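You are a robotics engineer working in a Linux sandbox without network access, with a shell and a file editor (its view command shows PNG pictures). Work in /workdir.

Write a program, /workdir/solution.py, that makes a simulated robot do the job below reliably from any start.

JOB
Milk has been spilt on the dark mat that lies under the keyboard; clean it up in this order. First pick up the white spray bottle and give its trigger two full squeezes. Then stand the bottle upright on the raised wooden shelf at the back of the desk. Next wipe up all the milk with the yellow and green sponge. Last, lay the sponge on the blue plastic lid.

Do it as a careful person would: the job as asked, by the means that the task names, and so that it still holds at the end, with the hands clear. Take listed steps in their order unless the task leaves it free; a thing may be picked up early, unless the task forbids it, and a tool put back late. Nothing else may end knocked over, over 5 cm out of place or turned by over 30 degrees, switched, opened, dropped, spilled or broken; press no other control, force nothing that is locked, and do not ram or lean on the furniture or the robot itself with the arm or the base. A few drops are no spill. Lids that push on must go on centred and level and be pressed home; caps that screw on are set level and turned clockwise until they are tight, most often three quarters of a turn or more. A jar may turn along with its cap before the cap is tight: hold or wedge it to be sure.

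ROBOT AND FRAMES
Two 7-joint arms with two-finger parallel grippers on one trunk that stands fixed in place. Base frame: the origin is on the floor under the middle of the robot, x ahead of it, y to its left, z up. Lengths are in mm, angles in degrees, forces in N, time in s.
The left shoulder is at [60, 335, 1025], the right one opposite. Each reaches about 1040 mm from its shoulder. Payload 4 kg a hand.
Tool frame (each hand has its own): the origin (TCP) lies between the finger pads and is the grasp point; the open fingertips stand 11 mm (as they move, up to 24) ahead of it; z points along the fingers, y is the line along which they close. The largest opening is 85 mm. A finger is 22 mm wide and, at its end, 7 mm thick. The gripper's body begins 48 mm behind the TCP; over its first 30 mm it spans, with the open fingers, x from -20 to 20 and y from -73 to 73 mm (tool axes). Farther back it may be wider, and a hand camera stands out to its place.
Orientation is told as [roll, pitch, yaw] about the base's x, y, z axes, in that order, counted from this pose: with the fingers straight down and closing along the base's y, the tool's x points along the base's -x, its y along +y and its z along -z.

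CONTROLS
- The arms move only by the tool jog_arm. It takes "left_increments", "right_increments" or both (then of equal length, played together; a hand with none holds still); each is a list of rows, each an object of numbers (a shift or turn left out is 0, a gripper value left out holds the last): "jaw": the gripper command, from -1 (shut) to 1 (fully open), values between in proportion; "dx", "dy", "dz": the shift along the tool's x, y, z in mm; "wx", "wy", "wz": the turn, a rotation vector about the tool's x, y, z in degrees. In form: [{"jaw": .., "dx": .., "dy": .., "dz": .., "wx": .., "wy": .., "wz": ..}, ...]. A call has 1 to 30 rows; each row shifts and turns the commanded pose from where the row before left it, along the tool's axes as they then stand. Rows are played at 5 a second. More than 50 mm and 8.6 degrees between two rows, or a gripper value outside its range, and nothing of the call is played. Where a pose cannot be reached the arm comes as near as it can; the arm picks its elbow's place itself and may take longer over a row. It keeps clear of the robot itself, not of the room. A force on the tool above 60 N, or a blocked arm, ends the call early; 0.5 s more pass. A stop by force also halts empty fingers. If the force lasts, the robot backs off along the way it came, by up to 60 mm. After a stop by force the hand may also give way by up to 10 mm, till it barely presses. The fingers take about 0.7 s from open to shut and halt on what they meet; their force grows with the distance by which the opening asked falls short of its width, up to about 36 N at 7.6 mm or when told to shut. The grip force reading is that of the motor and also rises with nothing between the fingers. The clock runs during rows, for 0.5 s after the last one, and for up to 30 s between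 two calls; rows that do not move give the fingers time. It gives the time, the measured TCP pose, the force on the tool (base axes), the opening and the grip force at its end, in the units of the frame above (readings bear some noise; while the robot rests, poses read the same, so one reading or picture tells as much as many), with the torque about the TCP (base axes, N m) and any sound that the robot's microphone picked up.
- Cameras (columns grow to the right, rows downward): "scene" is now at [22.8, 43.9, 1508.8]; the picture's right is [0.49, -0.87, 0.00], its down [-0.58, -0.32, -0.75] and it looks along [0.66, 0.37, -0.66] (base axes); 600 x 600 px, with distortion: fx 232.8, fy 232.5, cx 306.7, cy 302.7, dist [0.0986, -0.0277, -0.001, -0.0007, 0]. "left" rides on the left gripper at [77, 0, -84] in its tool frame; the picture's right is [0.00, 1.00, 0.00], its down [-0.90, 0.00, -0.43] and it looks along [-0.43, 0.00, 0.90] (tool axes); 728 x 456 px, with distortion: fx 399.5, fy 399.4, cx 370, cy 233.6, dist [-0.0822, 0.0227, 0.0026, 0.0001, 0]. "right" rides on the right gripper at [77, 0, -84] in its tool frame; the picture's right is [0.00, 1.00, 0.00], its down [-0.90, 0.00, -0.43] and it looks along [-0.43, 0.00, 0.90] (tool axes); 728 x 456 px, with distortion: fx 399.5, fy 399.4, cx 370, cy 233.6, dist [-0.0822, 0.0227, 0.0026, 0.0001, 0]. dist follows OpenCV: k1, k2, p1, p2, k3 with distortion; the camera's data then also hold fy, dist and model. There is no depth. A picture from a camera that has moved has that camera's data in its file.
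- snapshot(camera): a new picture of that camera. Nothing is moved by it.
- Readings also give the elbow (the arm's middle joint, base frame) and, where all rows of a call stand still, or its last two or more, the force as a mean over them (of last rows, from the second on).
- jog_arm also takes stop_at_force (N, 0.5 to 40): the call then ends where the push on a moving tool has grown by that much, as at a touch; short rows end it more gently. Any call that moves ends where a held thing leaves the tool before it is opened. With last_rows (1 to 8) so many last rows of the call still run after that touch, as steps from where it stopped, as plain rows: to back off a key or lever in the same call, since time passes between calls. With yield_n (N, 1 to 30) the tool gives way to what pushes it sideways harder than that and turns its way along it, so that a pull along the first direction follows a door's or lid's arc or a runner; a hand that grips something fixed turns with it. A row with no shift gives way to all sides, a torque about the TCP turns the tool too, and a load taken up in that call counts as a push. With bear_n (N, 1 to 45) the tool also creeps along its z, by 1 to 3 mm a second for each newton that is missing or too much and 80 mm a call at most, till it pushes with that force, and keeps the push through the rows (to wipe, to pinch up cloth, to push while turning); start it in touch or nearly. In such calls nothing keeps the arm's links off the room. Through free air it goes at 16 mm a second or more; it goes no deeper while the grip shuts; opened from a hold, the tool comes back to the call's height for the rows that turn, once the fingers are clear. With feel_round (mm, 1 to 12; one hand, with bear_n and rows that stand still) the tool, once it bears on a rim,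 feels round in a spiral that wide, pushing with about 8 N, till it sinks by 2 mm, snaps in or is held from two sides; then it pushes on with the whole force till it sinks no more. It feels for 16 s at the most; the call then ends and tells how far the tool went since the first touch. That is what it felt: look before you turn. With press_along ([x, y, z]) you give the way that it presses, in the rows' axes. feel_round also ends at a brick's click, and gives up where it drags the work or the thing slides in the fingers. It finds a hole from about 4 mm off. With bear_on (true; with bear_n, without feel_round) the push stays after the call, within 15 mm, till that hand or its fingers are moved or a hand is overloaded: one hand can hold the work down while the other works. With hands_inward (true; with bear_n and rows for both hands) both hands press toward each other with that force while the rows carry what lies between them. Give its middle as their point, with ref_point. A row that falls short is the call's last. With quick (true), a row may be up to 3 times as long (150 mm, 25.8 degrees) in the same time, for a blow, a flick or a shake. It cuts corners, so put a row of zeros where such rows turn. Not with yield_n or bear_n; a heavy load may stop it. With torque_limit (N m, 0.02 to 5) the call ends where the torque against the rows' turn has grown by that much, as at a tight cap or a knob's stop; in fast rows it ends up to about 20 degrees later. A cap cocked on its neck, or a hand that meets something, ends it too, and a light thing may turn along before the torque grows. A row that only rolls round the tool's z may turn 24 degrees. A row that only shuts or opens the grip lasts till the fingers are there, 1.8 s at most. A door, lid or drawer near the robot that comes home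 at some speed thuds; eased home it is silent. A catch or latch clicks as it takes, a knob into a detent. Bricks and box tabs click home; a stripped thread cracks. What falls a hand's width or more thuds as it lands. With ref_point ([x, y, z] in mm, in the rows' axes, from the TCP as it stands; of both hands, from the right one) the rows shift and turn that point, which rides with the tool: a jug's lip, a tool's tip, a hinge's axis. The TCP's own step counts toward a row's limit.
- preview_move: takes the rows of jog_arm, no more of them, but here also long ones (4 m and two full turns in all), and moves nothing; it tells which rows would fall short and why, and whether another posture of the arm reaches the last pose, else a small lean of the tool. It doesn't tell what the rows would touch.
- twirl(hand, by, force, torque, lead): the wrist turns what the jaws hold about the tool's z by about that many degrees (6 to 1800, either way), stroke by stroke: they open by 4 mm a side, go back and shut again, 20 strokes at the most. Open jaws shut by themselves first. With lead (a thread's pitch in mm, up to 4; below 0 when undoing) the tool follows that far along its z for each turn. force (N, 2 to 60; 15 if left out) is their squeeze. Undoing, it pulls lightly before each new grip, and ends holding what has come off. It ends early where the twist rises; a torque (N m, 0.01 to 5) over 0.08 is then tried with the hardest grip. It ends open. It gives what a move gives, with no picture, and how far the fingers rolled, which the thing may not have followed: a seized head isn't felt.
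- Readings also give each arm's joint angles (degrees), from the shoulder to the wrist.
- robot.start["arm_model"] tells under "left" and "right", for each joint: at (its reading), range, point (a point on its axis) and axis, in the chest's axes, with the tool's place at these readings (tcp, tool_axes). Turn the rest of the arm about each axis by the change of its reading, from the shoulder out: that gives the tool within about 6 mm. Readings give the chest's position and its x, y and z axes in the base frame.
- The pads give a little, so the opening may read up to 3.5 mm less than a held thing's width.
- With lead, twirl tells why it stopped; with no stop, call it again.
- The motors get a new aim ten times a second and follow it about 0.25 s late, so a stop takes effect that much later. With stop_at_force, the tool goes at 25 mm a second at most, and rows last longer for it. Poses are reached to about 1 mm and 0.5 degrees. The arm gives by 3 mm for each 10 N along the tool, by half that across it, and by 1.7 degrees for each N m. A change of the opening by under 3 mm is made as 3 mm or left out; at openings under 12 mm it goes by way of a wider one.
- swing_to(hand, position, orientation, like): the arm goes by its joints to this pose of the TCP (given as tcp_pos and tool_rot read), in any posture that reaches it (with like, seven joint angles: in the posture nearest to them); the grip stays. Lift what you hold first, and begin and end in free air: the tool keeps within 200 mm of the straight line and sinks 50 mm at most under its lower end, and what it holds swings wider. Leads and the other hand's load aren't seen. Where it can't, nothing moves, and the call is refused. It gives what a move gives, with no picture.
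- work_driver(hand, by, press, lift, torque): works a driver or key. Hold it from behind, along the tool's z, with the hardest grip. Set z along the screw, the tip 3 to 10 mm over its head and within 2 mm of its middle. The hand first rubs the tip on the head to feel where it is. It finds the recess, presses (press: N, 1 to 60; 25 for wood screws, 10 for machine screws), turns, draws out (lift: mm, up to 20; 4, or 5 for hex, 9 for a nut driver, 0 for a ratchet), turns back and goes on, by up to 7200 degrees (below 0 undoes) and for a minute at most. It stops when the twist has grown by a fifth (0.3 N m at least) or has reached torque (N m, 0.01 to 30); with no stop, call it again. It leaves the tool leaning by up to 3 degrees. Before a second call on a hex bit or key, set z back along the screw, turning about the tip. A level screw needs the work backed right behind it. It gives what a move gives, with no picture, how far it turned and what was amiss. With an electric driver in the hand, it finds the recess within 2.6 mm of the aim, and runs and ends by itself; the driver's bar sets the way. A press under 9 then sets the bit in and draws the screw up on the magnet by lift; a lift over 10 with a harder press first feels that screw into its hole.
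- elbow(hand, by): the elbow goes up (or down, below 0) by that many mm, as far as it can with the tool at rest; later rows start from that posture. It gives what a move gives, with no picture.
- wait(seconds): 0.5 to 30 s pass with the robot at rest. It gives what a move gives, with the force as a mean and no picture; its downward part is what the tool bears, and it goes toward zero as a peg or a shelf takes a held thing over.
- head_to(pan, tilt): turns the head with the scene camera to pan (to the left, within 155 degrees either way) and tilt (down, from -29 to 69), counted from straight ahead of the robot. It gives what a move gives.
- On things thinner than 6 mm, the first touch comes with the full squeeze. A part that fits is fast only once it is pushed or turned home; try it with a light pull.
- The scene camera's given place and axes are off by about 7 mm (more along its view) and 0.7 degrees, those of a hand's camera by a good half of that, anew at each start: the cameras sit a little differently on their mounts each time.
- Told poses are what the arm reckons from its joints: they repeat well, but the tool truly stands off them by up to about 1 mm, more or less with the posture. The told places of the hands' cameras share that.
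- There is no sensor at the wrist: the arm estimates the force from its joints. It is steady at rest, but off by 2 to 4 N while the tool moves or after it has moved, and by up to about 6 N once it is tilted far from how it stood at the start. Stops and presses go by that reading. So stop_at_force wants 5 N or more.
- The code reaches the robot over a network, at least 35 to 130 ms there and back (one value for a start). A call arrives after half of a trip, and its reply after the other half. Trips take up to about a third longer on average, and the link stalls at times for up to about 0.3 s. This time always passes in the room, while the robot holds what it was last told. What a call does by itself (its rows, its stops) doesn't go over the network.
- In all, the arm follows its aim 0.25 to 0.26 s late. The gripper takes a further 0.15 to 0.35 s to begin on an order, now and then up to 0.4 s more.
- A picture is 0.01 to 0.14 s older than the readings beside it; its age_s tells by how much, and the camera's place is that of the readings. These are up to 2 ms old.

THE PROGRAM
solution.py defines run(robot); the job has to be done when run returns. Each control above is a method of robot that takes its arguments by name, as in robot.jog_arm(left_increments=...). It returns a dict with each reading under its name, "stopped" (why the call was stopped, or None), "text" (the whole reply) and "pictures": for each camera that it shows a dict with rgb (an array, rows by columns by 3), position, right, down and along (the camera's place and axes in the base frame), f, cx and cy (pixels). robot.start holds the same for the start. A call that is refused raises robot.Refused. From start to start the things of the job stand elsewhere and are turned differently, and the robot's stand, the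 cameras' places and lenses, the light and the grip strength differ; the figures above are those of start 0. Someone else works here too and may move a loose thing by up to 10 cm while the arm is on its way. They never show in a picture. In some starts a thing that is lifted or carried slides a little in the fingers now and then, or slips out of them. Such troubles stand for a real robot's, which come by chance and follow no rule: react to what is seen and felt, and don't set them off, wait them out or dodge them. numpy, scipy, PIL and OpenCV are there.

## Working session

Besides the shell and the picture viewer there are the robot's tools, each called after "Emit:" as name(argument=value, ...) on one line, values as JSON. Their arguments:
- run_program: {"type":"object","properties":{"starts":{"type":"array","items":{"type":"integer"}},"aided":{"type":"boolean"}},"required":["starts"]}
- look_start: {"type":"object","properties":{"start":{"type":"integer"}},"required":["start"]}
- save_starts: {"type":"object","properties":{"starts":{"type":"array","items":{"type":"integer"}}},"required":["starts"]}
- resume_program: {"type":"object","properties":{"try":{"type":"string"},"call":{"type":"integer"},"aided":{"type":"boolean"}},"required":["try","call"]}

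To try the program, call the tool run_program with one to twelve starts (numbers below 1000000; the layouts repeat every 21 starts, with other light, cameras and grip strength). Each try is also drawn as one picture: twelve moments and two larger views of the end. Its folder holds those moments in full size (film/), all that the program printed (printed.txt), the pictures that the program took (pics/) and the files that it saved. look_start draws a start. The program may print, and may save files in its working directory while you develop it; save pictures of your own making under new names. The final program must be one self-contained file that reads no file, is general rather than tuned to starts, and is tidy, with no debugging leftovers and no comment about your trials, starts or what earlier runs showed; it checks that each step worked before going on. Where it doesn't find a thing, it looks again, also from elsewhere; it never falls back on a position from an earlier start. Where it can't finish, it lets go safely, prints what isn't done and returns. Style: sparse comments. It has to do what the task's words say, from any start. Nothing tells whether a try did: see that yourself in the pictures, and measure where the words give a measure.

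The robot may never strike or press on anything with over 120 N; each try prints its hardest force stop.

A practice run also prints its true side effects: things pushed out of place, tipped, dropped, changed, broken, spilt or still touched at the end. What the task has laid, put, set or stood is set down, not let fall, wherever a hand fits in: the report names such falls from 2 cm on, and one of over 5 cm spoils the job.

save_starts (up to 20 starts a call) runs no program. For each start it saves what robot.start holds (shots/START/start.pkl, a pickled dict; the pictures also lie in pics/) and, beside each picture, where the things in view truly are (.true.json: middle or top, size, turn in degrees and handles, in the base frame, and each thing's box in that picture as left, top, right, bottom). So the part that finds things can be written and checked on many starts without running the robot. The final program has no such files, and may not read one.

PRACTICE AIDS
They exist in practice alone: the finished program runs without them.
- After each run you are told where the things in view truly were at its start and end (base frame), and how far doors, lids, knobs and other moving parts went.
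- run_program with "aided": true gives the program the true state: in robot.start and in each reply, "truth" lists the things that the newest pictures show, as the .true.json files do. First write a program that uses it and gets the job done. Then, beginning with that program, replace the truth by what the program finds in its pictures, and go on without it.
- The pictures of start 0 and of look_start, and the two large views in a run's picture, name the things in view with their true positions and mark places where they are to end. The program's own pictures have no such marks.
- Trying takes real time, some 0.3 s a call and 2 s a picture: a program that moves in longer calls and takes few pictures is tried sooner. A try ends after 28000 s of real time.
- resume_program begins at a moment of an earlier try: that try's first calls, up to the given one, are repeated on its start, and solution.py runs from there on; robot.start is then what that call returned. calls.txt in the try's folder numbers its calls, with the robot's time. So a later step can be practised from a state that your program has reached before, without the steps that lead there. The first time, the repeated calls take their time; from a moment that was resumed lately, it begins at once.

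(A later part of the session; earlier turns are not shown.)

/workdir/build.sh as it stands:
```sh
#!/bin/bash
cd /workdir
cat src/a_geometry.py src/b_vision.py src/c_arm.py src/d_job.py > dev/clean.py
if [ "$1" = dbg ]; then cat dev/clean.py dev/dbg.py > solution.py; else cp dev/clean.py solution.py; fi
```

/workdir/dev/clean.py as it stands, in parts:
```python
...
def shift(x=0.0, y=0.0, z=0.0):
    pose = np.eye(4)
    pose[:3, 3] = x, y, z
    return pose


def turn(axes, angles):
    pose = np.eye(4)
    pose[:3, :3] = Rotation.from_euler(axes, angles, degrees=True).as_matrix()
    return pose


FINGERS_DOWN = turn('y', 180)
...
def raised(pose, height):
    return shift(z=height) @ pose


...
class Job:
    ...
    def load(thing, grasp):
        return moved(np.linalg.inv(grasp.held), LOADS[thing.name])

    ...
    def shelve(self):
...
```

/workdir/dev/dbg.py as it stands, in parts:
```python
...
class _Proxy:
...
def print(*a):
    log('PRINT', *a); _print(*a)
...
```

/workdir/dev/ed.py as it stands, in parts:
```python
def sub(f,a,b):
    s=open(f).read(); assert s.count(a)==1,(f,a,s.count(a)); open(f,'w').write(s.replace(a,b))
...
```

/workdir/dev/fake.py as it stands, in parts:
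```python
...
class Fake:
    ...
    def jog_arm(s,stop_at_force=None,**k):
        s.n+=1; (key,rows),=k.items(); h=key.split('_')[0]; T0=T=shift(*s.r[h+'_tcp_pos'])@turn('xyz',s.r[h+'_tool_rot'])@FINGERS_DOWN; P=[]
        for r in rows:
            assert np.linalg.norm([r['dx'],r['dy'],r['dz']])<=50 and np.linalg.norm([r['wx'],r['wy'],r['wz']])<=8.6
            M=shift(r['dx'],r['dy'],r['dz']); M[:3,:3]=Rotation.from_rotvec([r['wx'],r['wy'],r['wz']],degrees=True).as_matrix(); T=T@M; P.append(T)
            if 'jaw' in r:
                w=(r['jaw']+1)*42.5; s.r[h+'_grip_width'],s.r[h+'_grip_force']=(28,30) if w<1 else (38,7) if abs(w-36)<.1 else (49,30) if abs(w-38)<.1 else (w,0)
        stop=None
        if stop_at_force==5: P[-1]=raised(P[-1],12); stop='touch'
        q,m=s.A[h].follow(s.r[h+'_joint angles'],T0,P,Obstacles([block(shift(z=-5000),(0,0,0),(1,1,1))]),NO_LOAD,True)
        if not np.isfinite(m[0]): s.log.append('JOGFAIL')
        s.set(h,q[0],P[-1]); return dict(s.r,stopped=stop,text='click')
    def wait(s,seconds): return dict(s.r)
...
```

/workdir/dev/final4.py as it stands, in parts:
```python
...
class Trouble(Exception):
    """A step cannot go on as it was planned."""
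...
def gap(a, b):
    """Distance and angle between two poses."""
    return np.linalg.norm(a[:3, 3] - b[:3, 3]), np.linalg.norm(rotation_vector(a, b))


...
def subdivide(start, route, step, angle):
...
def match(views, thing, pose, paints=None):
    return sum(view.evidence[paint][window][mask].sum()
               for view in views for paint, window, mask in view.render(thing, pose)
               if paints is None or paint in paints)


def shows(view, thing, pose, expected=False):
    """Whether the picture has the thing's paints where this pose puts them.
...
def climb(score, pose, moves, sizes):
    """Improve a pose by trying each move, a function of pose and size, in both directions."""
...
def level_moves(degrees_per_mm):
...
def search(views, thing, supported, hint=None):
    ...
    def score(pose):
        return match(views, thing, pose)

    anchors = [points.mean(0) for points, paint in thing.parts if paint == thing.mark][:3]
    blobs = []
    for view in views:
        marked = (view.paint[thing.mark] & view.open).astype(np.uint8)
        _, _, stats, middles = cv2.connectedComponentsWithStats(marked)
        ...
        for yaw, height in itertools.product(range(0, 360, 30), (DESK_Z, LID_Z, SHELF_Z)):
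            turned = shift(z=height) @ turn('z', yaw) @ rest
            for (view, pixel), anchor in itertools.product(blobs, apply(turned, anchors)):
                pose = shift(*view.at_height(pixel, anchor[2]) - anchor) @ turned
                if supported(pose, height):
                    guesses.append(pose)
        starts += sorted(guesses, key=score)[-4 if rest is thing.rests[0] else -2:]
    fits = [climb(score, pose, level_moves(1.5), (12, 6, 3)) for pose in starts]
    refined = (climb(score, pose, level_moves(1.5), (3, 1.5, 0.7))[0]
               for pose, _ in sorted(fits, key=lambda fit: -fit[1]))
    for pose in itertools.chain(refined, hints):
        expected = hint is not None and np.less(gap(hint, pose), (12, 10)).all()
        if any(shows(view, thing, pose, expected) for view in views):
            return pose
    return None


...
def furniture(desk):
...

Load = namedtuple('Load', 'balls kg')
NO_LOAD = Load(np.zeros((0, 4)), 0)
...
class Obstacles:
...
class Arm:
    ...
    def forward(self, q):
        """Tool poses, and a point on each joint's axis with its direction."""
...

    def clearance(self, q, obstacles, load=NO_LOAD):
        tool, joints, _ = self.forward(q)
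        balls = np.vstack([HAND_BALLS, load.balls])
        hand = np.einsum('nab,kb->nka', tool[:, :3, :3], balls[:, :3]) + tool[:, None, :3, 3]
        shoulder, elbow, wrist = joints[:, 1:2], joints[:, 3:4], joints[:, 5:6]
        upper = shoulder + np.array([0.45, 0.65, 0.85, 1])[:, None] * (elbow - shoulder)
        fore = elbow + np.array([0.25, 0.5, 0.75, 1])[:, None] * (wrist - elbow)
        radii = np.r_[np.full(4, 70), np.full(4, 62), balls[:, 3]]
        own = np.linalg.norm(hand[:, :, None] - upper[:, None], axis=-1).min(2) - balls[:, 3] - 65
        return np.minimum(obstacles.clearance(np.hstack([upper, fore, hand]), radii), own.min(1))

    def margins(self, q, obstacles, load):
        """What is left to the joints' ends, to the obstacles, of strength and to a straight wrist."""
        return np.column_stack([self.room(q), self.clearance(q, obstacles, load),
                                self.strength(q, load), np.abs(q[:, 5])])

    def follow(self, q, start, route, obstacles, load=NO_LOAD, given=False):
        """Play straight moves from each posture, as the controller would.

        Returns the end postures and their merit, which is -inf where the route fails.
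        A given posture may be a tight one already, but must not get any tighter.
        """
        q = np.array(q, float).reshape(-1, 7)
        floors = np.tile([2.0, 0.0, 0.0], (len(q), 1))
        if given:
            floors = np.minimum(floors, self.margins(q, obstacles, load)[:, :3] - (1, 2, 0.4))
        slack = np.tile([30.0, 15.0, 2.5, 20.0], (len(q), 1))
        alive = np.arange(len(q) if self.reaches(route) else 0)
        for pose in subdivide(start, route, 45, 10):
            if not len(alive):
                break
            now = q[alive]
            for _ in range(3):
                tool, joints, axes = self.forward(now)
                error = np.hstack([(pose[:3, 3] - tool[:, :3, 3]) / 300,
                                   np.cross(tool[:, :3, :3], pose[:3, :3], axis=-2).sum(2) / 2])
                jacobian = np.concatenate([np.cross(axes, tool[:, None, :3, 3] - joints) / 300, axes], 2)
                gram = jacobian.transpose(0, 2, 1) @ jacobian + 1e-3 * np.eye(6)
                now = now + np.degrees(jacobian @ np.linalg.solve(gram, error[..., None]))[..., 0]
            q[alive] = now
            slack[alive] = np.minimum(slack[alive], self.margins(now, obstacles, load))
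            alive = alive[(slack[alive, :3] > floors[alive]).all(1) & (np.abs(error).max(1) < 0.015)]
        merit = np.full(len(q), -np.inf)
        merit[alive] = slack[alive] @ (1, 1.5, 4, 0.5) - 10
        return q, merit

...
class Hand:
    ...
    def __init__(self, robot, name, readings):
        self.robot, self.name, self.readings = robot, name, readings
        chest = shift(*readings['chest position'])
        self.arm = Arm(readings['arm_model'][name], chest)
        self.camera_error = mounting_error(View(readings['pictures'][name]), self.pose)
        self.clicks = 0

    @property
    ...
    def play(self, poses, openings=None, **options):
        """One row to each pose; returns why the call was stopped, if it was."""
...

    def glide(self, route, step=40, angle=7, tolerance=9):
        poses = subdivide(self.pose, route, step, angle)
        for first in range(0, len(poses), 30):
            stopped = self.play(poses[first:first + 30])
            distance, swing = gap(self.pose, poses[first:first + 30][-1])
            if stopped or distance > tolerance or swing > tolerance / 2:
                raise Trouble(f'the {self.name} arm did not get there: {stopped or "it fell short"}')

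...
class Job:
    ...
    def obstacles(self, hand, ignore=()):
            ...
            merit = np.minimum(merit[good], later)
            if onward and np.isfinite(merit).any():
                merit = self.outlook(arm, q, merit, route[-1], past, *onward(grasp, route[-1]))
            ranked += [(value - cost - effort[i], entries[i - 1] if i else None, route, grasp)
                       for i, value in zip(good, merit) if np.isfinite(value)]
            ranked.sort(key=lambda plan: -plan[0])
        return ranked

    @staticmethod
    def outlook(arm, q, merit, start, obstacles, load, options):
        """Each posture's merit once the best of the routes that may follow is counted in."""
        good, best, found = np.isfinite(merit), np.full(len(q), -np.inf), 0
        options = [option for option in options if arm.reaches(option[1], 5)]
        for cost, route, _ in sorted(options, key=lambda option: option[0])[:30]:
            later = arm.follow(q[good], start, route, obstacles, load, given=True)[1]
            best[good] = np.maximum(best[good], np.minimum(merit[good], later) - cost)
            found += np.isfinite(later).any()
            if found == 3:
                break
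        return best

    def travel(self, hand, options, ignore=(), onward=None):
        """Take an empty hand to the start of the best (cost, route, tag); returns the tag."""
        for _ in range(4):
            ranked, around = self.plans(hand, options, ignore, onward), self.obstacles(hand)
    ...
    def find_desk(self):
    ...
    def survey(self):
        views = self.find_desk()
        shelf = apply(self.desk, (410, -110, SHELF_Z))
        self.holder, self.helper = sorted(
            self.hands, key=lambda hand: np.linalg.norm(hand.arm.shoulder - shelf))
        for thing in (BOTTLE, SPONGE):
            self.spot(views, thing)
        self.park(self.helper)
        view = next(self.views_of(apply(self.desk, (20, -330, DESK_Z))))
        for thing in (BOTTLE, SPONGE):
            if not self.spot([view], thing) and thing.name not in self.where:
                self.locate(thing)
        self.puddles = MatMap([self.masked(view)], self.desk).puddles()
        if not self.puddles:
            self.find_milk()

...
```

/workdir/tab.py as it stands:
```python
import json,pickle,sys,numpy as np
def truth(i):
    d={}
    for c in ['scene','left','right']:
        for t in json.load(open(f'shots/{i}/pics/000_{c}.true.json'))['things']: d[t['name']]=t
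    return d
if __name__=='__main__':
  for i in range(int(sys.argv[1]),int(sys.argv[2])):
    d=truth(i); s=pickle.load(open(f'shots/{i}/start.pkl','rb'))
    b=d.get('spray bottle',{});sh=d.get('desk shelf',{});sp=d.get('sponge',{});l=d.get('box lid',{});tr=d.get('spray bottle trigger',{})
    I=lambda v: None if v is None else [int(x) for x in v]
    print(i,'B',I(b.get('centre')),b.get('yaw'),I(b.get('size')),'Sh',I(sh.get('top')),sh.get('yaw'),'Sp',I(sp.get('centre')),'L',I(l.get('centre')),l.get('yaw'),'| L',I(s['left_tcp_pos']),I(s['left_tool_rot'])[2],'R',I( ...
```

```bash
cd /workdir; cp -r src dev/src_final4; cat dev/ed.py; python3 - <<'EOF'
from dev.ed import *
sub(B,'''        return match(views, thing, pose)

    anchors''','''        return match(views, thing, pose)

    def near_hint(pose, limits):
        return hint is not None and np.less(gap(hint, pose), limits).all()

    anchors''')
sub(B,'''    refined = (climb(score, pose, level_moves(1.5), (3, 1.5, 0.7))[0]
               for pose, _ in sorted(fits, key=lambda fit: -fit[1]))
    for pose in itertools.chain(refined, hints):
        expected = hint is not None and np.less(gap(hint, pose), (12, 10)).all()
        if any(shows(view, thing, pose, expected) for view in views):
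''','''    fits.sort(key=lambda fit: -fit[1] * (1.3 if near_hint(fit[0], (25, 15)) else 1))
    refined = (climb(score, pose, level_moves(1.5), (3, 1.5, 0.7))[0] for pose, _ in fits)
    for pose in itertools.chain(refined, hints):
        if any(shows(view, thing, pose, near_hint(pose, (12, 10))) for view in views):
''')
sub(C,'''Load = namedtuple(''','''LIMB_RADII = np.repeat([70, 62], 4)

Load = namedtuple(''')
sub(C,'''    def clearance(self, q, obstacles, load=NO_LOAD):
''','''    @staticmethod
    def limbs(joints):
        """The middles of four balls along the upper arm and four along the forearm."""
        shoulder, elbow, wrist = joints[:, 1:2], joints[:, 3:4], joints[:, 5:6]
        return np.hstack([shoulder + np.array([0.45, 0.65, 0.85, 1])[:, None] * (elbow - shoulder),
                          elbow + np.array([0.25, 0.5, 0.75, 1])[:, None] * (wrist - elbow)])

    def clearance(self, q, obstacles, load=NO_LOAD):
''')
sub(C,'''        shoulder, elbow, wrist = joints[:, 1:2], joints[:, 3:4], joints[:, 5:6]
        upper = shoulder + np.array([0.45, 0.65, 0.85, 1])[:, None] * (elbow - shoulder)
        fore = elbow + np.array([0.25, 0.5, 0.75, 1])[:, None] * (wrist - elbow)
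        radii = np.r_[np.full(4, 70), np.full(4, 62), balls[:, 3]]
        own = np.linalg.norm(hand[:, :, None] - upper[:, None], axis=-1).min(2) - balls[:, 3] - 65
        return np.minimum(obstacles.clearance(np.hstack([upper, fore, hand]), radii), own.min(1))
''','''        limbs, radii = self.limbs(joints), np.r_[LIMB_RADII, balls[:, 3]]
        own = np.linalg.norm(hand[:, :, None] - limbs[:, None, :4], axis=-1).min(2) - balls[:, 3] - 65
        return np.minimum(obstacles.clearance(np.hstack([limbs, hand]), radii), own.min(1))
''')
sub(C,'''    def follow(self, q, start, route, obstacles, load=NO_LOAD, given=False):
        """Play straight moves from each posture, as the controller would.
''','''    def track(self, q, pose):
        """Take each posture to a pose nearby, as the controller would, and tell which get there."""
        for _ in range(3):
            tool, joints, axes = self.forward(q)
            error = np.hstack([(pose[:3, 3] - tool[:, :3, 3]) / 300,
                               np.cross(tool[:, :3, :3], pose[:3, :3], axis=-2).sum(2) / 2])
            jacobian = np.concatenate([np.cross(axes, tool[:, None, :3, 3] - joints) / 300, axes], 2)
            gram = jacobian.transpose(0, 2, 1) @ jacobian + 1e-3 * np.eye(6)
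            q = q + np.degrees(jacobian @ np.linalg.solve(gram, error[..., None]))[..., 0]
        return q, np.abs(error).max(1) < 0.015

    def follow(self, q, start, route, obstacles, load=NO_LOAD, given=False):
        """Play straight moves from each posture.
''')
sub(C,'''            now = q[alive]
            for _ in range(3):
                tool, joints, axes = self.forward(now)
                error = np.hstack([(pose[:3, 3] - tool[:, :3, 3]) / 300,
                                   np.cross(tool[:, :3, :3], pose[:3, :3], axis=-2).sum(2) / 2])
                jacobian = np.concatenate([np.cross(axes, tool[:, None, :3, 3] - joints) / 300, axes], 2)
                gram = jacobian.transpose(0, 2, 1) @ jacobian + 1e-3 * np.eye(6)
                now = now + np.degrees(jacobian @ np.linalg.solve(gram, error[..., None]))[..., 0]
            q[alive] = now
            slack[alive] = np.minimum(slack[alive], self.margins(now, obstacles, load))
            alive = alive[(slack[alive, :3] > floors[alive]).all(1) & (np.abs(error).max(1) < 0.015)]
''','''            q[alive], arrived = self.track(q[alive], pose)
            slack[alive] = np.minimum(slack[alive], self.margins(q[alive], obstacles, load))
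            alive = alive[(slack[alive, :3] > floors[alive]).all(1) & arrived]
''')
sub(C,'''        self.clicks = 0
''','''        self.furniture = None
        self.clicks = 0
''')
sub(C,'''    def glide(self, route, step=40, angle=7, tolerance=9):
        poses = subdivide(self.pose, route, step, angle)
        for first in range(0, len(poses), 30):
            stopped = self.play(poses[first:first + 30])
            distance, swing = gap(self.pose, poses[first:first + 30][-1])
''','''    def safe_rows(self, poses):
        """How many of these poses to play at once: few near furniture, as the elbow may stray."""
        if self.furniture is None:
            return len(poses)
        q = [self.joints[None]]
        for pose in poses:
            q.append(self.arm.track(q[-1], pose)[0])
        joints = self.arm.forward(np.vstack(q))[1]
        room = self.furniture.clearance(self.arm.limbs(joints), LIMB_RADII)
        if room.min() < min(-12, room[0] - 3):
            raise Trouble(f'the {self.name} arm would come too near the furniture')
        stray = np.linalg.norm(np.diff(joints[:, 3], axis=0), axis=1).cumsum() / 5
        return max(3, np.cumprod(room[1:] - stray > -20).sum())

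    def glide(self, route, step=40, angle=7, tolerance=9):
        ahead = subdivide(self.pose, route, step, angle)
        while ahead:
            count = self.safe_rows(ahead[:30])
            poses, ahead = ahead[:count], ahead[count:]
            stopped = self.play(poses)
            distance, swing = gap(self.pose, poses[-1])
''')
sub(D,'''        views = self.find_desk()
        shelf =''','''        views = self.find_desk()
        for hand in self.hands:
            hand.furniture = Obstacles(furniture(self.desk))
        shelf =''')
EOF
./build.sh; cp dev/final4.py solution.py; python3 dev/g2.py | head -5; python3 dev/fake.py "[(i,0) for i in range(21)]" | cut -c1-190
```

```text
def sub(f,a,b):
    s=open(f).read(); assert s.count(a)==1,(f,a,s.count(a)); open(f,'w').write(s.replace(a,b))
A='/workdir/src/a_geometry.py'; B='/workdir/src/b_vision.py'; C='/workdir/src/c_arm.py'; D='/workdir/src/d_job.py'
[487.5  51.3 705. ] -120.00000000000001 8236.7
073 [547.3 156.2 705. ] 66.74999999999999 23376.9 [326.4 -90.4 984.6]
077 [547.7 156.8 705. ] 67.79999999999998 23195.0 [326.4 -91.3 983. ]
[534.7 142.4 705. ] 65.54999999999998 8575.0 -1016.0
[535.8 141.7 705. ] 62.199999999999996 7282.0 [534.3 141.7 705. ] 65.5 8546.0 True
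(0, 0) 5s n94 b(0,60) ST[-50,-240,65 miss -20] >-80,-260,40 bN(-160,2) >385,-110,100 s(0,45) rub h-94 n3 x-30..30 y-68..68 >-35,-70,-160
(1, 0) 5s n87 b(180,75) ST[10,-240,73 miss 0] >10,-260,80 bN(180,2) >360,-110,120 s(0,45) rub h-94 n3 x-30..30 y-68..68 >-35,-70,-160
(2, 0) 5s n83 b(180,75) ST[10,-290,69 miss 0] >10,-305,80 bN(180,2) >385,-110,140 s(180,70) rub h-83 n3 x-32..20 y-57..57 >-0,-70,-80
(3, 0) 5s n100 b(0,50) ST[-50,-20,87 miss 0] >10,-215,20 bN(-100,2) >410,-110,60 s(0,55) rub h-84 n3 x-31..19 y-56..56 >0,-35,20
(4, 0) 5s n98 b(180,75) ST[-50,-240,85 miss 0] >-80,-260,80 bN(160,2) >410,-110,140 s(180,55) rub h-83 n3 x-32..32 y-69..69 >-0,-35,80
(5, 0) 6s n95 b(180,75) ST[10,-90,79 miss 0] >10,-260,100 bN(180,2) >410,-110,140 s(0,70) rub h-104 n3 x-34..22 y-60..60 >0,-70,-100
(6, 0) 7s n105 b(180,60) ST[-50,-20,87 miss 0] >55,-260,120 bN(180,2) >410,-110,140 s(0,55) rub h-89 n3 x-28..28 y-66..66 >-35,-70,-80
(7, 0) 5s n99 b(0,75) ST[-50,-240,65 miss -20] >-35,-260,40 bN(-160,2) >385,-110,100 s(0,55) rub h-79 n3 x-33..21 y-59..59 >-35,-70,-80
(8, 0) 4s n96 b(0,75) ST[10,-240,53 miss -20] >-35,-215,20 bN(-140,2) >410,-110,80 s(0,55) rub h-84 n3 x-31..31 y-68..68 >0,-35,20
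(9, 0) 5s n91 b(0,75) ST[10,-240,53 miss -20] >-35,-260,20 bN(-140,2) >410,-110,80 s(0,55) rub h-84 n3 x-31..31 y-68..68 >0,-35,20
(10, 0) 6s n90 b(180,60) ST[-50,-240,85 miss 0] >-80,-260,100 bN(180,2) >385,-110,140 JOGFAIL JOGFAIL s(180,55) rub h-85 n3 x-30..30 y-68..68 >-35,-70,-80
(11, 0) 4s n83 b(180,90) ST[10,-240,73 miss 0] >-35,-260,80 bN(160,2) >385,-110,160 s(180,70) rub h-78 n3 x-34..22 y-59..59 >0,-70,-80
(12, 0) 5s n100 b(0,90) ST[-50,-290,84 miss 0] >-125,-260,80 bN(180,2) >410,-110,120 s(180,55) rub h-98 n3 x-32..32 y-69..69 >-0,-70,-140
(13, 0) 5s n107 nopick bN(-120,2) >145,-305,100 b(180,60) ST[70,-290,57 miss 0] >55,-305,80 bN(180,2) >410,-110,120 s(180,55) rub h-98 n3 x-32..32 y-69..69 >-0,-70,-140
(14, 0) 4s n97 b(0,50) ST[-50,-20,67 miss -20] >-35,-215,20 bN(-140,2) >410,-110,80 s(180,55) rub h-84 n3 x-31..19 y-56..56 >0,-35,20
(15, 0) 4s n100 b(180,90) ST[-50,-240,85 miss 0] >-125,-260,80 bN(180,2) >410,-110,120 s(180,55) rub h-84 n3 x-31..31 y-68..68 >0,-70,-140
(16, 0) 5s n94 b(0,75) ST[-50,-240,65 miss -20] >-35,-260,60 bN(180,2) >385,-110,120 s(180,70) rub h-78 n3 x-34..22 y-59..59 >0,-70,-80
(17, 0) 5s n98 b(0,60) ST[-50,-240,65 miss -20] >10,-260,40 bN(-140,2) >410,-110,80 s(180,70) rub h-83 n3 x-32..20 y-57..57 >-0,-70,-80
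(18, 0) 5s n94 b(0,75) ST[-50,-240,65 miss -20] >-35,-215,20 bN(-140,2) >385,-110,80 s(180,55) rub h-79 n3 x-33..21 y-59..59 >0,-35,20
(19, 0) 5s n93 b(180,90) ST[-170,-290,114 miss 0] >-170,-305,100 bN(120,2) >385,-110,180 s(0,55) rub h-93 n3 x-29..29 y-67..67 >0,-70,-140
(20, 0) 6s n95 b(180,75) ST[10,-90,79 miss 0] >10,-260,100 bN(180,2) >410,-110,160 s(0,70) rub h-104 n3 x-34..22 y-60..60 >0,-70,-100
```

```bash
cd /workdir; cp dev/clean.py /tmp/new.py; cp dev/final4.py dev/clean.py; python3 dev/fake.py "[(10,0),(13,0)]" | cut -c1-190; cp /tmp/new.py dev/clean.py
sed -e "s/s.log.append('JOGFAIL')/s.log.append('JOGFAIL n%d %s %s'%(len(P),np.round(q[0]),np.round(s.A[h].margins(q,Obstacles([block(shift(z=-5000),(0,0,0),(1,1,1))]),NO_LOAD)[0])))/" dev/fake.py > dev/fake2.py; python3 dev/fake2.py "[(10,0)]"
```

```text
(10, 0) 6s n90 b(180,60) ST[-50,-240,85 miss 0] >-80,-260,100 bN(180,2) >385,-110,140 JOGFAIL JOGFAIL s(180,55) rub h-85 n3 x-30..30 y-68..68 >-35,-70,-80
(13, 0) 5s n106 nopick bN(-120,2) >145,-305,100 b(180,60) ST[70,-290,57 miss 0] >55,-305,80 bN(180,2) >410,-110,120 s(180,55) rub h-98 n3 x-32..32 y-69..69 >-0,-70,-140
(10, 0) 6s n90 b(180,60) ST[-50,-240,85 miss 0] >-80,-260,100 bN(180,2) >385,-110,140 JOGFAIL n12 [-77.  34. -78. 127. 110.  13. -82.] [ 18. 189.  24.  13.] JOGFAIL n6 [ -29.   77.  -89.  104.  110.   97. -110.] [ 20. 190.  14.  97.] s(180,55) rub h-85 n3 x-30..30 y-68..68 >-35,-70,-80
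```

```bash
cd /workdir; cat dev/clean.py dev/dbg.py > solution.py; cat >> solution.py <<'EOF'


def run(robot):
    import pickle
    class R:
        Refused = robot.Refused
        def __getattr__(s, n): return getattr(robot, n)
    r = R()
    r.start = dict(pickle.load(open('/workdir/shots/%d/start.pkl' % (6035 % 21), 'rb')))
    job = Job(_Proxy(r))
    job.readings.update(robot.wait(seconds=0.5))
    for h in job.hands: h.camera_error = np.zeros(3)
    job.desk = shift(509, 410) @ turn('z', 45)
    job.where = {'lid': raised(job.desk, 705), 'bottle': shift(605, 200, 705) @ turn('z', 66) @ shift(3), 'sponge': shift(627, 80, 705) @ turn('z', 80)}
    for h in job.hands: h.furniture = Obstacles(furniture(job.desk))
    P1 = shift(569.9, 335.0, 904.3) @ turn('xyz', [-8.8, 87.9, 96.6]) @ FINGERS_DOWN
    try:
        job.holder.glide([P1])
    except Trouble as e:
        print('TROUBLE', e)
    print(job.readings['left_elbow'], job.holder.joints)
    job.shelve()
    print('\n'.join(l for l in robot.wait(seconds=0.5)['text'].split('\n') if 'so far' in l))
EOF
```

```text
(no output)
```

Emit:
resume_program(try="035_start6035", call=77)

```text
start 6035: the program ran to its end; ended at 189 s after 25 calls; force stops 0; side effects: sponge was laid on the spill, not wiped over it; picture: runs/040_start6035/film.png
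truly, at the start (base frame, mm): spray bottle middle [694.0, 268.0, 840.0], turned -48.0 degrees; spray bottle trigger middle [669.0, 295.0, 930.0], turned to -0.0 degrees (shut 0.0, open 20.0); desk shelf top [884.0, 615.0, 915.0], turned -45.0 degrees; sponge middle [627.0, 80.0, 721.0]; box lid middle [509.0, 410.0, 717.0], turned 45.0 degrees
truly, at the end (base frame, mm): spray bottle middle [877.0, 617.0, 1050.0], turned 124.0 degrees; spray bottle trigger middle [897.0, 587.0, 1140.0], turned to -0.0 degrees (shut 0.0, open 20.0); desk shelf top [884.0, 615.0, 915.0], turned -45.0 degrees; sponge middle [627.0, 80.0, 721.0]; box lid middle [509.0, 410.0, 717.0], turned 45.0 degrees
truly, parts that move: spray bottle trigger turns from 0 (shut) to 20 (open) degrees: -0 at the start, -0 to -0 on the way, -0 at the end
TROUBLE the left arm would come too near the furniture
[158.9, 726.9, 1123.0] [-74.5  77.4 -79.9 118.1  16.5   8.   44.5]
```

```bash
cd /workdir; ./build.sh; cp solution.py dev/final5.py; md5sum solution.py; python3 -m pyflakes solution.py 2>&1 | head; awk 'length>110' solution.py | wc -l
```

```text
7066a6da2f58f4b6e2c0ab43c8f0e60a  solution.py
python3.13: No module named pyflakes
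0
```

Emit:
run_program(starts=[7000,7001,7002,7003,7004,7005,7006,7007,7008,7009,7010,7011])

```text
start 7000: the program ran to its end; ended at 274 s after 146 calls; force stops 0; side effects: none; picture: runs/041_start7000/film.png
truly, at the start (base frame, mm): spray bottle middle [684.0, 253.0, 840.0], turned 43.0 degrees; spray bottle trigger middle [657.0, 228.0, 930.0], turned to -0.0 degrees (shut 0.0, open 20.0); sponge middle [579.0, 155.0, 721.0]; box lid middle [509.0, 481.0, 717.0], turned 45.0 degrees
truly, at the end (base frame, mm): spray bottle middle [855.0, 668.0, 1050.0], turned 144.0 degrees; spray bottle trigger middle [885.0, 646.0, 1140.0], turned to -0.0 degrees (shut 0.0, open 20.0); sponge middle [581.0, 451.0, 742.0]; box lid middle [509.0, 481.0, 717.0], turned 45.0 degrees
truly, parts that move: spray bottle trigger turns from 0 (shut) to 20 (open) degrees: -0 at the start, -0 to 20 on the way, -0 at the end; control key slides from 0 (shut) to 4 (open) mm: -0 at the start, -0 to -0 on the way, -0 at the end; shift key slides from 0 (shut) to 4 (open) mm: -0 at the start, -0 to -0 on the way, -0 at the end; function key slides from 0 (shut) to 4 (open) mm: -0 at the start, -0 to -0 on the way, -0 at the end; loudspeaker volume knob turns from 0 (shut) to 270 (open) degrees: 0 at the start, 0 to 0 on the way, 0 at the end; caps lock key slides from 0 (shut) to 4 (open) mm: -0 at the start, -0 to -0 on the way, -0 at the end; alt key slides from 0 (shut) to 4 (open) mm: -0 at the start, -0 to -0 on the way, -0 at the end; letter z key slides from 0 (shut) to 4 (open) mm: -0 at the start, -0 to -0 on the way, -0 at the end

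start 7001: the program ran to its end; ended at 266 s after 138 calls; force stops 0; side effects: none; picture: runs/041_start7001/film.png
truly, at the start (base frame, mm): spray bottle middle [694.0, 268.0, 840.0], turned -48.0 degrees; spray bottle trigger middle [669.0, 295.0, 930.0], turned to -0.0 degrees (shut 0.0, open 20.0); desk shelf top [884.0, 616.0, 915.0], turned -45.0 degrees; sponge middle [627.0, 80.0, 721.0]; box lid middle [509.0, 410.0, 717.0], turned 45.0 degrees
truly, at the end (base frame, mm): spray bottle middle [867.0, 616.0, 1050.0], turned 105.0 degrees; spray bottle trigger middle [877.0, 581.0, 1140.0], turned to -0.0 degrees (shut 0.0, open 20.0); desk shelf top [884.0, 616.0, 915.0], turned -45.0 degrees; sponge middle [534.0, 381.0, 741.0]; box lid middle [509.0, 410.0, 717.0], turned 45.0 degrees
truly, parts that move: spray bottle trigger turns from 0 (shut) to 20 (open) degrees: -0 at the start, -0 to 20 on the way, -0 at the end; loudspeaker volume knob turns from 0 (shut) to 270 (open) degrees: 0 at the start, 0 to 0 on the way, 0 at the end; control key slides from 0 (shut) to 4 (open) mm: -0 at the start, -0 to -0 on the way, -0 at the end; shift key slides from 0 (shut) to 4 (open) mm: -0 at the start, -0 to -0 on the way, -0 at the end; function key slides from 0 (shut) to 4 (open) mm: -0 at the start, -0 to -0 on the way, -0 at the end; caps lock key slides from 0 (shut) to 4 (open) mm: -0 at the start, -0 to -0 on the way, -0 at the end; alt key slides from 0 (shut) to 4 (open) mm: -0 at the start, -0 to -0 on the way, -0 at the end; letter z key slides from 0 (shut) to 4 (open) mm: -0 at the start, -0 to -0 on the way, -0 at the end

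start 7002: the program ran to its end; ended at 256 s after 140 calls; force stops 0; side effects: none; picture: runs/041_start7002/film.png
truly, at the start (base frame, mm): spray bottle middle [710.0, 272.0, 840.0], turned -9.0 degrees; spray bottle trigger middle [674.0, 278.0, 930.0], turned to -0.0 degrees (shut 0.0, open 20.0); sponge middle [560.0, 163.0, 721.0]; box lid middle [509.0, 410.0, 717.0], turned 45.0 degrees
truly, at the end (base frame, mm): sponge middle [594.0, 420.0, 741.0]; box lid middle [509.0, 410.0, 717.0], turned 45.0 degrees
truly, parts that move: spray bottle trigger turns from 0 (shut) to 20 (open) degrees: -0 at the start, -0 to 20 on the way, -0 at the end; loudspeaker volume knob turns from 0 (shut) to 270 (open) degrees: 0 at the start, 0 to 0 on the way, 0 at the end; control key slides from 0 (shut) to 4 (open) mm: -0 at the start, -0 to -0 on the way, -0 at the end; shift key slides from 0 (shut) to 4 (open) mm: -0 at the start, -0 to -0 on the way, -0 at the end; function key slides from 0 (shut) to 4 (open) mm: -0 at the start, -0 to -0 on the way, -0 at the end; caps lock key slides from 0 (shut) to 4 (open) mm: -0 at the start, -0 to -0 on the way, -0 at the end; tab key slides from 0 (shut) to 4 (open) mm: -0 at the start, -0 to -0 on the way, -0 at the end; alt key slides from 0 (shut) to 4 (open) mm: -0 at the start, -0 to -0 on the way, -0 at the end

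start 7003: the program ran to its end; ended at 272 s after 135 calls; force stops 0; side effects: none; picture: runs/041_start7003/film.png
truly, at the start (base frame, mm): spray bottle middle [769.0, 514.0, 840.0], turned -166.0 degrees; sponge middle [706.0, 372.0, 721.0]; box lid middle [438.0, 622.0, 717.0], turned 45.0 degrees
truly, at the end (base frame, mm): spray bottle middle [805.0, 832.0, 1050.0], turned -155.0 degrees; sponge middle [486.0, 573.0, 741.0]; box lid middle [438.0, 622.0, 717.0], turned 45.0 degrees
truly, parts that move: spray bottle trigger turns from 0 (shut) to 20 (open) degrees: -0 at the start, -0 to 20 on the way, -0 at the end; loudspeaker volume knob turns from 0 (shut) to 270 (open) degrees: 0 at the start, 0 to 0 on the way, 0 at the end; control key slides from 0 (shut) to 4 (open) mm: -0 at the start, -0 to -0 on the way, -0 at the end; shift key slides from 0 (shut) to 4 (open) mm: -0 at the start, -0 to -0 on the way, -0 at the end; function key slides from 0 (shut) to 4 (open) mm: -0 at the start, -0 to -0 on the way, -0 at the end; caps lock key slides from 0 (shut) to 4 (open) mm: -0 at the start, -0 to -0 on the way, -0 at the end; alt key slides from 0 (shut) to 4 (open) mm: -0 at the start, -0 to -0 on the way, -0 at the end; tab key slides from 0 (shut) to 4 (open) mm: -0 at the start, -0 to -0 on the way, -0 at the end

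start 7004: the program ran to its end; ended at 251 s after 131 calls; force stops 0; side effects: none; picture: runs/041_start7004/film.png
truly, at the start (base frame, mm): spray bottle middle [658.0, 346.0, 840.0], turned 90.0 degrees; spray bottle trigger middle [658.0, 309.0, 930.0], turned to -0.0 degrees (shut 0.0, open 20.0); desk shelf top [849.0, 721.0, 915.0], turned -45.0 degrees; sponge middle [537.0, 232.0, 721.0]; box lid middle [474.0, 516.0, 717.0], turned 45.0 degrees
truly, at the end (base frame, mm): spray bottle middle [824.0, 711.0, 1050.0], turned -155.0 degrees; sponge middle [522.0, 468.0, 741.0]; box lid middle [474.0, 516.0, 717.0], turned 45.0 degrees
truly, parts that move: spray bottle trigger turns from 0 (shut) to 20 (open) degrees: -0 at the start, -0 to 20 on the way, -0 at the end; loudspeaker volume knob turns from 0 (shut) to 270 (open) degrees: 0 at the start, 0 to 0 on the way, 0 at the end; control key slides from 0 (shut) to 4 (open) mm: -0 at the start, -0 to -0 on the way, -0 at the end; shift key slides from 0 (shut) to 4 (open) mm: -0 at the start, -0 to -0 on the way, -0 at the end; function key slides from 0 (shut) to 4 (open) mm: -0 at the start, -0 to -0 on the way, -0 at the end; alt key slides from 0 (shut) to 4 (open) mm: -0 at the start, -0 to -0 on the way, -0 at the end; space key slides from 0 (shut) to 4 (open) mm: -0 at the start, -0 to -0 on the way, -0 at the end; dot key slides from 0 (shut) to 4 (open) mm: -0 at the start, -0 to -0 on the way, -0 at the end

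start 7005: the program ran to its end; ended at 76 s after 44 calls; force stops 0; side effects: spray is still touched; sponge was laid on the spill, not wiped over it; picture: runs/041_start7005/film.png
truly, at the start (base frame, mm): spray bottle middle [516.0, 177.0, 840.0], turned -19.0 degrees; spray bottle trigger middle [481.0, 189.0, 930.0], turned to -0.0 degrees (shut 0.0, open 20.0); desk shelf top [849.0, 651.0, 915.0], turned -45.0 degrees; sponge middle [634.0, 296.0, 721.0]; box lid middle [474.0, 445.0, 717.0], turned 45.0 degrees
truly, at the end (base frame, mm): spray bottle middle [609.0, 233.0, 858.0], turned 133.0 degrees; spray bottle trigger middle [634.0, 207.0, 949.0], turned to -0.0 degrees (shut 0.0, open 20.0); sponge middle [633.0, 301.0, 721.0]; box lid middle [474.0, 445.0, 717.0], turned 45.0 degrees
truly, parts that move: spray bottle trigger turns from 0 (shut) to 20 (open) degrees: -0 at the start, -0 to -0 on the way, -0 at the end; space key slides from 0 (shut) to 4 (open) mm: -0 at the start, -0 to -0 on the way, -0 at the end; second alt key slides from 0 (shut) to 4 (open) mm: -0 at the start, -0 to -0 on the way, -0 at the end; alt key slides from 0 (shut) to 4 (open) mm: -0 at the start, -0 to -0 on the way, -0 at the end; menu key slides from 0 (shut) to 4 (open) mm: -0 at the start, -0 to -0 on the way, -0 at the end; letter n key slides from 0 (shut) to 4 (open) mm: -0 at the start, -0 to -0 on the way, -0 at the end; letter m key slides from 0 (shut) to 4 (open) mm: -0 at the start, -0 to -0 on the way, -0 at the end; letter b key slides from 0 (shut) to 4 (open) mm: -0 at the start, -0 to -0 on the way, -0 at the end
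Trouble while squeezing the trigger twice: the bottle has slid in the fingers.
Trouble while squeezing the trigger twice: the right arm did not get there: it fell short.
Trouble while squeezing the trigger twice: the right arm did not get there: it fell short.
Trouble while squeezing the trigger twice: the right arm did not get there: it fell short.
Trouble while squeezing the trigger twice: the right arm did not get there: it fell short.
Trouble while squeezing the trigger twice: the right arm did not get there: it fell short.
Trouble while squeezing the trigger twice: the right arm did not get there: it fell short.
Trouble while squeezing the trigger twice: the right arm did not get there: it fell short.
Not done: squeezing the trigger twice; standing the bottle on the shelf; wiping up the milk; laying the sponge on the lid; taking the hands away.

start 7006: the program ran to its end; ended at 349 s after 183 calls; force stops 0; side effects: none; picture: runs/041_start7006/film.png
truly, at the start (base frame, mm): spray bottle middle [798.0, 341.0, 840.0], turned 72.0 degrees; spray bottle trigger middle [786.0, 306.0, 930.0], turned to -0.0 degrees (shut 0.0, open 20.0); desk shelf top [849.0, 651.0, 915.0], turned -45.0 degrees; sponge middle [611.0, 307.0, 721.0]; box lid middle [474.0, 445.0, 717.0], turned 45.0 degrees
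truly, at the end (base frame, mm): spray bottle middle [827.0, 657.0, 1050.0], turned 170.0 degrees; spray bottle trigger middle [863.0, 650.0, 1140.0], turned to -0.0 degrees (shut 0.0, open 20.0); desk shelf top [849.0, 651.0, 915.0], turned -45.0 degrees; sponge middle [520.0, 393.0, 741.0]; box lid middle [474.0, 446.0, 717.0], turned 45.0 degrees
truly, parts that move: spray bottle trigger turns from 0 (shut) to 20 (open) degrees: -0 at the start, -0 to 20 on the way, -0 at the end; loudspeaker volume knob turns from 0 (shut) to 270 (open) degrees: 0 at the start, 0 to 0 on the way, 0 at the end; control key slides from 0 (shut) to 4 (open) mm: -0 at the start, -0 to -0 on the way, -0 at the end; shift key slides from 0 (shut) to 4 (open) mm: -0 at the start, -0 to -0 on the way, -0 at the end; caps lock key slides from 0 (shut) to 4 (open) mm: -0 at the start, -0 to -0 on the way, -0 at the end; tab key slides from 0 (shut) to 4 (open) mm: -0 at the start, -0 to -0 on the way, -0 at the end; tick key slides from 0 (shut) to 4 (open) mm: -0 at the start, -0 to -0 on the way, -0 at the end; function key slides from 0 (shut) to 4 (open) mm: -0 at the start, -0 to -0 on the way, -0 at the end

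start 7007: the program ran to its end; ended at 396 s after 195 calls; force stops 0; side effects: none; picture: runs/041_start7007/film.png
truly, at the start (base frame, mm): spray bottle middle [732.0, 312.0, 840.0], turned 75.0 degrees; spray bottle trigger middle [722.0, 276.0, 930.0], turned to -0.0 degrees (shut 0.0, open 20.0); desk shelf top [884.0, 616.0, 915.0], turned -45.0 degrees; sponge middle [599.0, 110.0, 721.0]; box lid middle [509.0, 410.0, 717.0], turned 45.0 degrees
truly, at the end (base frame, mm): spray bottle middle [871.0, 624.0, 1050.0], turned 165.0 degrees; spray bottle trigger middle [907.0, 615.0, 1140.0], turned to -0.0 degrees (shut 0.0, open 20.0); desk shelf top [884.0, 616.0, 915.0], turned -45.0 degrees; sponge middle [531.0, 383.0, 741.0]; box lid middle [509.0, 410.0, 717.0], turned 45.0 degrees
truly, parts that move: spray bottle trigger turns from 0 (shut) to 20 (open) degrees: -0 at the start, -0 to 20 on the way, -0 at the end; loudspeaker volume knob turns from 0 (shut) to 270 (open) degrees: 0 at the start, 0 to 0 on the way, 0 at the end; control key slides from 0 (shut) to 4 (open) mm: -0 at the start, -0 to -0 on the way, -0 at the end; shift key slides from 0 (shut) to 4 (open) mm: -0 at the start, -0 to -0 on the way, -0 at the end; caps lock key slides from 0 (shut) to 4 (open) mm: -0 at the start, -0 to -0 on the way, -0 at the end; tab key slides from 0 (shut) to 4 (open) mm: -0 at the start, -0 to -0 on the way, -0 at the end; tick key slides from 0 (shut) to 4 (open) mm: -0 at the start, -0 to -0 on the way, -0 at the end; function key slides from 0 (shut) to 4 (open) mm: -0 at the start, -0 to -0 on the way, -0 at the end
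Trouble while wiping up the milk: the left arm did not get there: it fell short.

start 7008: the program ran to its end; ended at 293 s after 153 calls; force stops 0; side effects: none; picture: runs/041_start7008/film.png
truly, at the start (base frame, mm): spray bottle middle [610.0, 171.0, 840.0], turned 53.0 degrees; spray bottle trigger middle [588.0, 142.0, 930.0], turned to -0.0 degrees (shut 0.0, open 20.0); sponge middle [729.0, 239.0, 721.0]; box lid middle [509.0, 410.0, 717.0], turned 45.0 degrees
truly, at the end (base frame, mm): spray bottle middle [851.0, 608.0, 1050.0], turned 177.0 degrees; spray bottle trigger middle [887.0, 607.0, 1140.0], turned to -0.0 degrees (shut 0.0, open 20.0); sponge middle [531.0, 386.0, 741.0]; box lid middle [509.0, 410.0, 717.0], turned 45.0 degrees
truly, parts that move: spray bottle trigger turns from 0 (shut) to 20 (open) degrees: -0 at the start, -0 to 20 on the way, -0 at the end; space key slides from 0 (shut) to 4 (open) mm: -0 at the start, -0 to -0 on the way, -0 at the end; second alt key slides from 0 (shut) to 4 (open) mm: -0 at the start, -0 to -0 on the way, -0 at the end; menu key slides from 0 (shut) to 4 (open) mm: -0 at the start, -0 to -0 on the way, -0 at the end; alt key slides from 0 (shut) to 4 (open) mm: -0 at the start, -0 to -0 on the way, -0 at the end; letter m key slides from 0 (shut) to 4 (open) mm: -0 at the start, -0 to -0 on the way, -0 at the end; letter n key slides from 0 (shut) to 4 (open) mm: -0 at the start, -0 to -0 on the way, -0 at the end; comma key slides from 0 (shut) to 4 (open) mm: -0 at the start, -0 to -0 on the way, -0 at the end

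start 7009: the program ran to its end; ended at 276 s after 140 calls; force stops 0; side effects: none; picture: runs/041_start7009/film.png
truly, at the start (base frame, mm): spray bottle middle [667.0, 280.0, 840.0], turned -28.0 degrees; spray bottle trigger middle [635.0, 298.0, 930.0], turned to -0.0 degrees (shut 0.0, open 20.0); desk shelf top [849.0, 721.0, 915.0], turned -45.0 degrees; sponge middle [513.0, 210.0, 721.0]; box lid middle [474.0, 516.0, 717.0], turned 45.0 degrees
truly, at the end (base frame, mm): spray bottle middle [821.0, 708.0, 1050.0], turned 166.0 degrees; spray bottle trigger middle [857.0, 700.0, 1140.0], turned to -0.0 degrees (shut 0.0, open 20.0); sponge middle [511.0, 456.0, 741.0]; box lid middle [474.0, 516.0, 717.0], turned 45.0 degrees
truly, parts that move: spray bottle trigger turns from 0 (shut) to 20 (open) degrees: -0 at the start, -0 to 20 on the way, -0 at the end; loudspeaker volume knob turns from 0 (shut) to 270 (open) degrees: 0 at the start, 0 to 0 on the way, 0 at the end; control key slides from 0 (shut) to 4 (open) mm: -0 at the start, -0 to -0 on the way, -0 at the end; shift key slides from 0 (shut) to 4 (open) mm: -0 at the start, -0 to -0 on the way, -0 at the end; function key slides from 0 (shut) to 4 (open) mm: -0 at the start, -0 to -0 on the way, -0 at the end; caps lock key slides from 0 (shut) to 4 (open) mm: -0 at the start, -0 to -0 on the way, -0 at the end; tab key slides from 0 (shut) to 4 (open) mm: -0 at the start, -0 to -0 on the way, -0 at the end; alt key slides from 0 (shut) to 4 (open) mm: -0 at the start, -0 to -0 on the way, -0 at the end

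start 7010: the program ran to its end; ended at 285 s after 146 calls; force stops 0; side effects: none; picture: runs/041_start7010/film.png
truly, at the start (base frame, mm): spray bottle middle [767.0, 392.0, 840.0], turned 62.0 degrees; spray bottle trigger middle [750.0, 359.0, 930.0], turned to -0.0 degrees (shut 0.0, open 20.0); desk shelf top [849.0, 651.0, 915.0], turned -45.0 degrees; sponge middle [552.0, 148.0, 721.0]; box lid middle [474.0, 445.0, 717.0], turned 45.0 degrees
truly, at the end (base frame, mm): sponge middle [519.0, 396.0, 741.0]; box lid middle [474.0, 445.0, 717.0], turned 45.0 degrees
truly, parts that move: spray bottle trigger turns from 0 (shut) to 20 (open) degrees: -0 at the start, -0 to 20 on the way, -0 at the end; loudspeaker volume knob turns from 0 (shut) to 270 (open) degrees: 0 at the start, 0 to 0 on the way, 0 at the end; space key slides from 0 (shut) to 4 (open) mm: -0 at the start, -0 to -0 on the way, -0 at the end; control key slides from 0 (shut) to 4 (open) mm: -0 at the start, -0 to -0 on the way, -0 at the end; second alt key slides from 0 (shut) to 4 (open) mm: -0 at the start, -0 to -0 on the way, -0 at the end; shift key slides from 0 (shut) to 4 (open) mm: -0 at the start, -0 to -0 on the way, -0 at the end; menu key slides from 0 (shut) to 4 (open) mm: -0 at the start, -0 to -0 on the way, -0 at the end; function key slides from 0 (shut) to 4 (open) mm: -0 at the start, -0 to -0 on the way, -0 at the end

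start 7011: the program ran to its end; ended at 292 s after 147 calls; force stops 0; side effects: none; picture: runs/041_start7011/film.png
truly, at the start (base frame, mm): spray bottle middle [752.0, 343.0, 840.0], turned -27.0 degrees; spray bottle trigger middle [719.0, 360.0, 930.0], turned to -0.0 degrees (shut 0.0, open 20.0); sponge middle [588.0, 178.0, 721.0]; box lid middle [509.0, 481.0, 717.0], turned 45.0 degrees
truly, at the end (base frame, mm): spray bottle middle [869.0, 681.0, 1050.0], turned 124.0 degrees; spray bottle trigger middle [889.0, 651.0, 1140.0], turned to -0.0 degrees (shut 0.0, open 20.0); desk shelf top [884.0, 686.0, 915.0], turned -45.0 degrees; sponge middle [509.0, 431.0, 741.0]; box lid middle [509.0, 481.0, 717.0], turned 45.0 degrees
truly, parts that move: spray bottle trigger turns from 0 (shut) to 20 (open) degrees: -0 at the start, -0 to 20 on the way, -0 at the end; loudspeaker volume knob turns from 0 (shut) to 270 (open) degrees: 0 at the start, 0 to 0 on the way, 0 at the end; function key slides from 0 (shut) to 4 (open) mm: -0 at the start, -0 to -0 on the way, -0 at the end; alt key slides from 0 (shut) to 4 (open) mm: -0 at the start, -0 to -0 on the way, -0 at the end; space key slides from 0 (shut) to 4 (open) mm: -0 at the start, -0 to -0 on the way, -0 at the end; close bracket key slides from 0 (shut) to 4 (open) mm: -0 at the start, -0 to -0 on the way, -0 at the end; enter key slides from 0 (shut) to 4 (open) mm: -0 at the start, -0 to -0 on the way, -0 at the end; backslash key slides from 0 (shut) to 4 (open) mm: -0 at the start, -0 to -0 on the way, -0 at the end
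```

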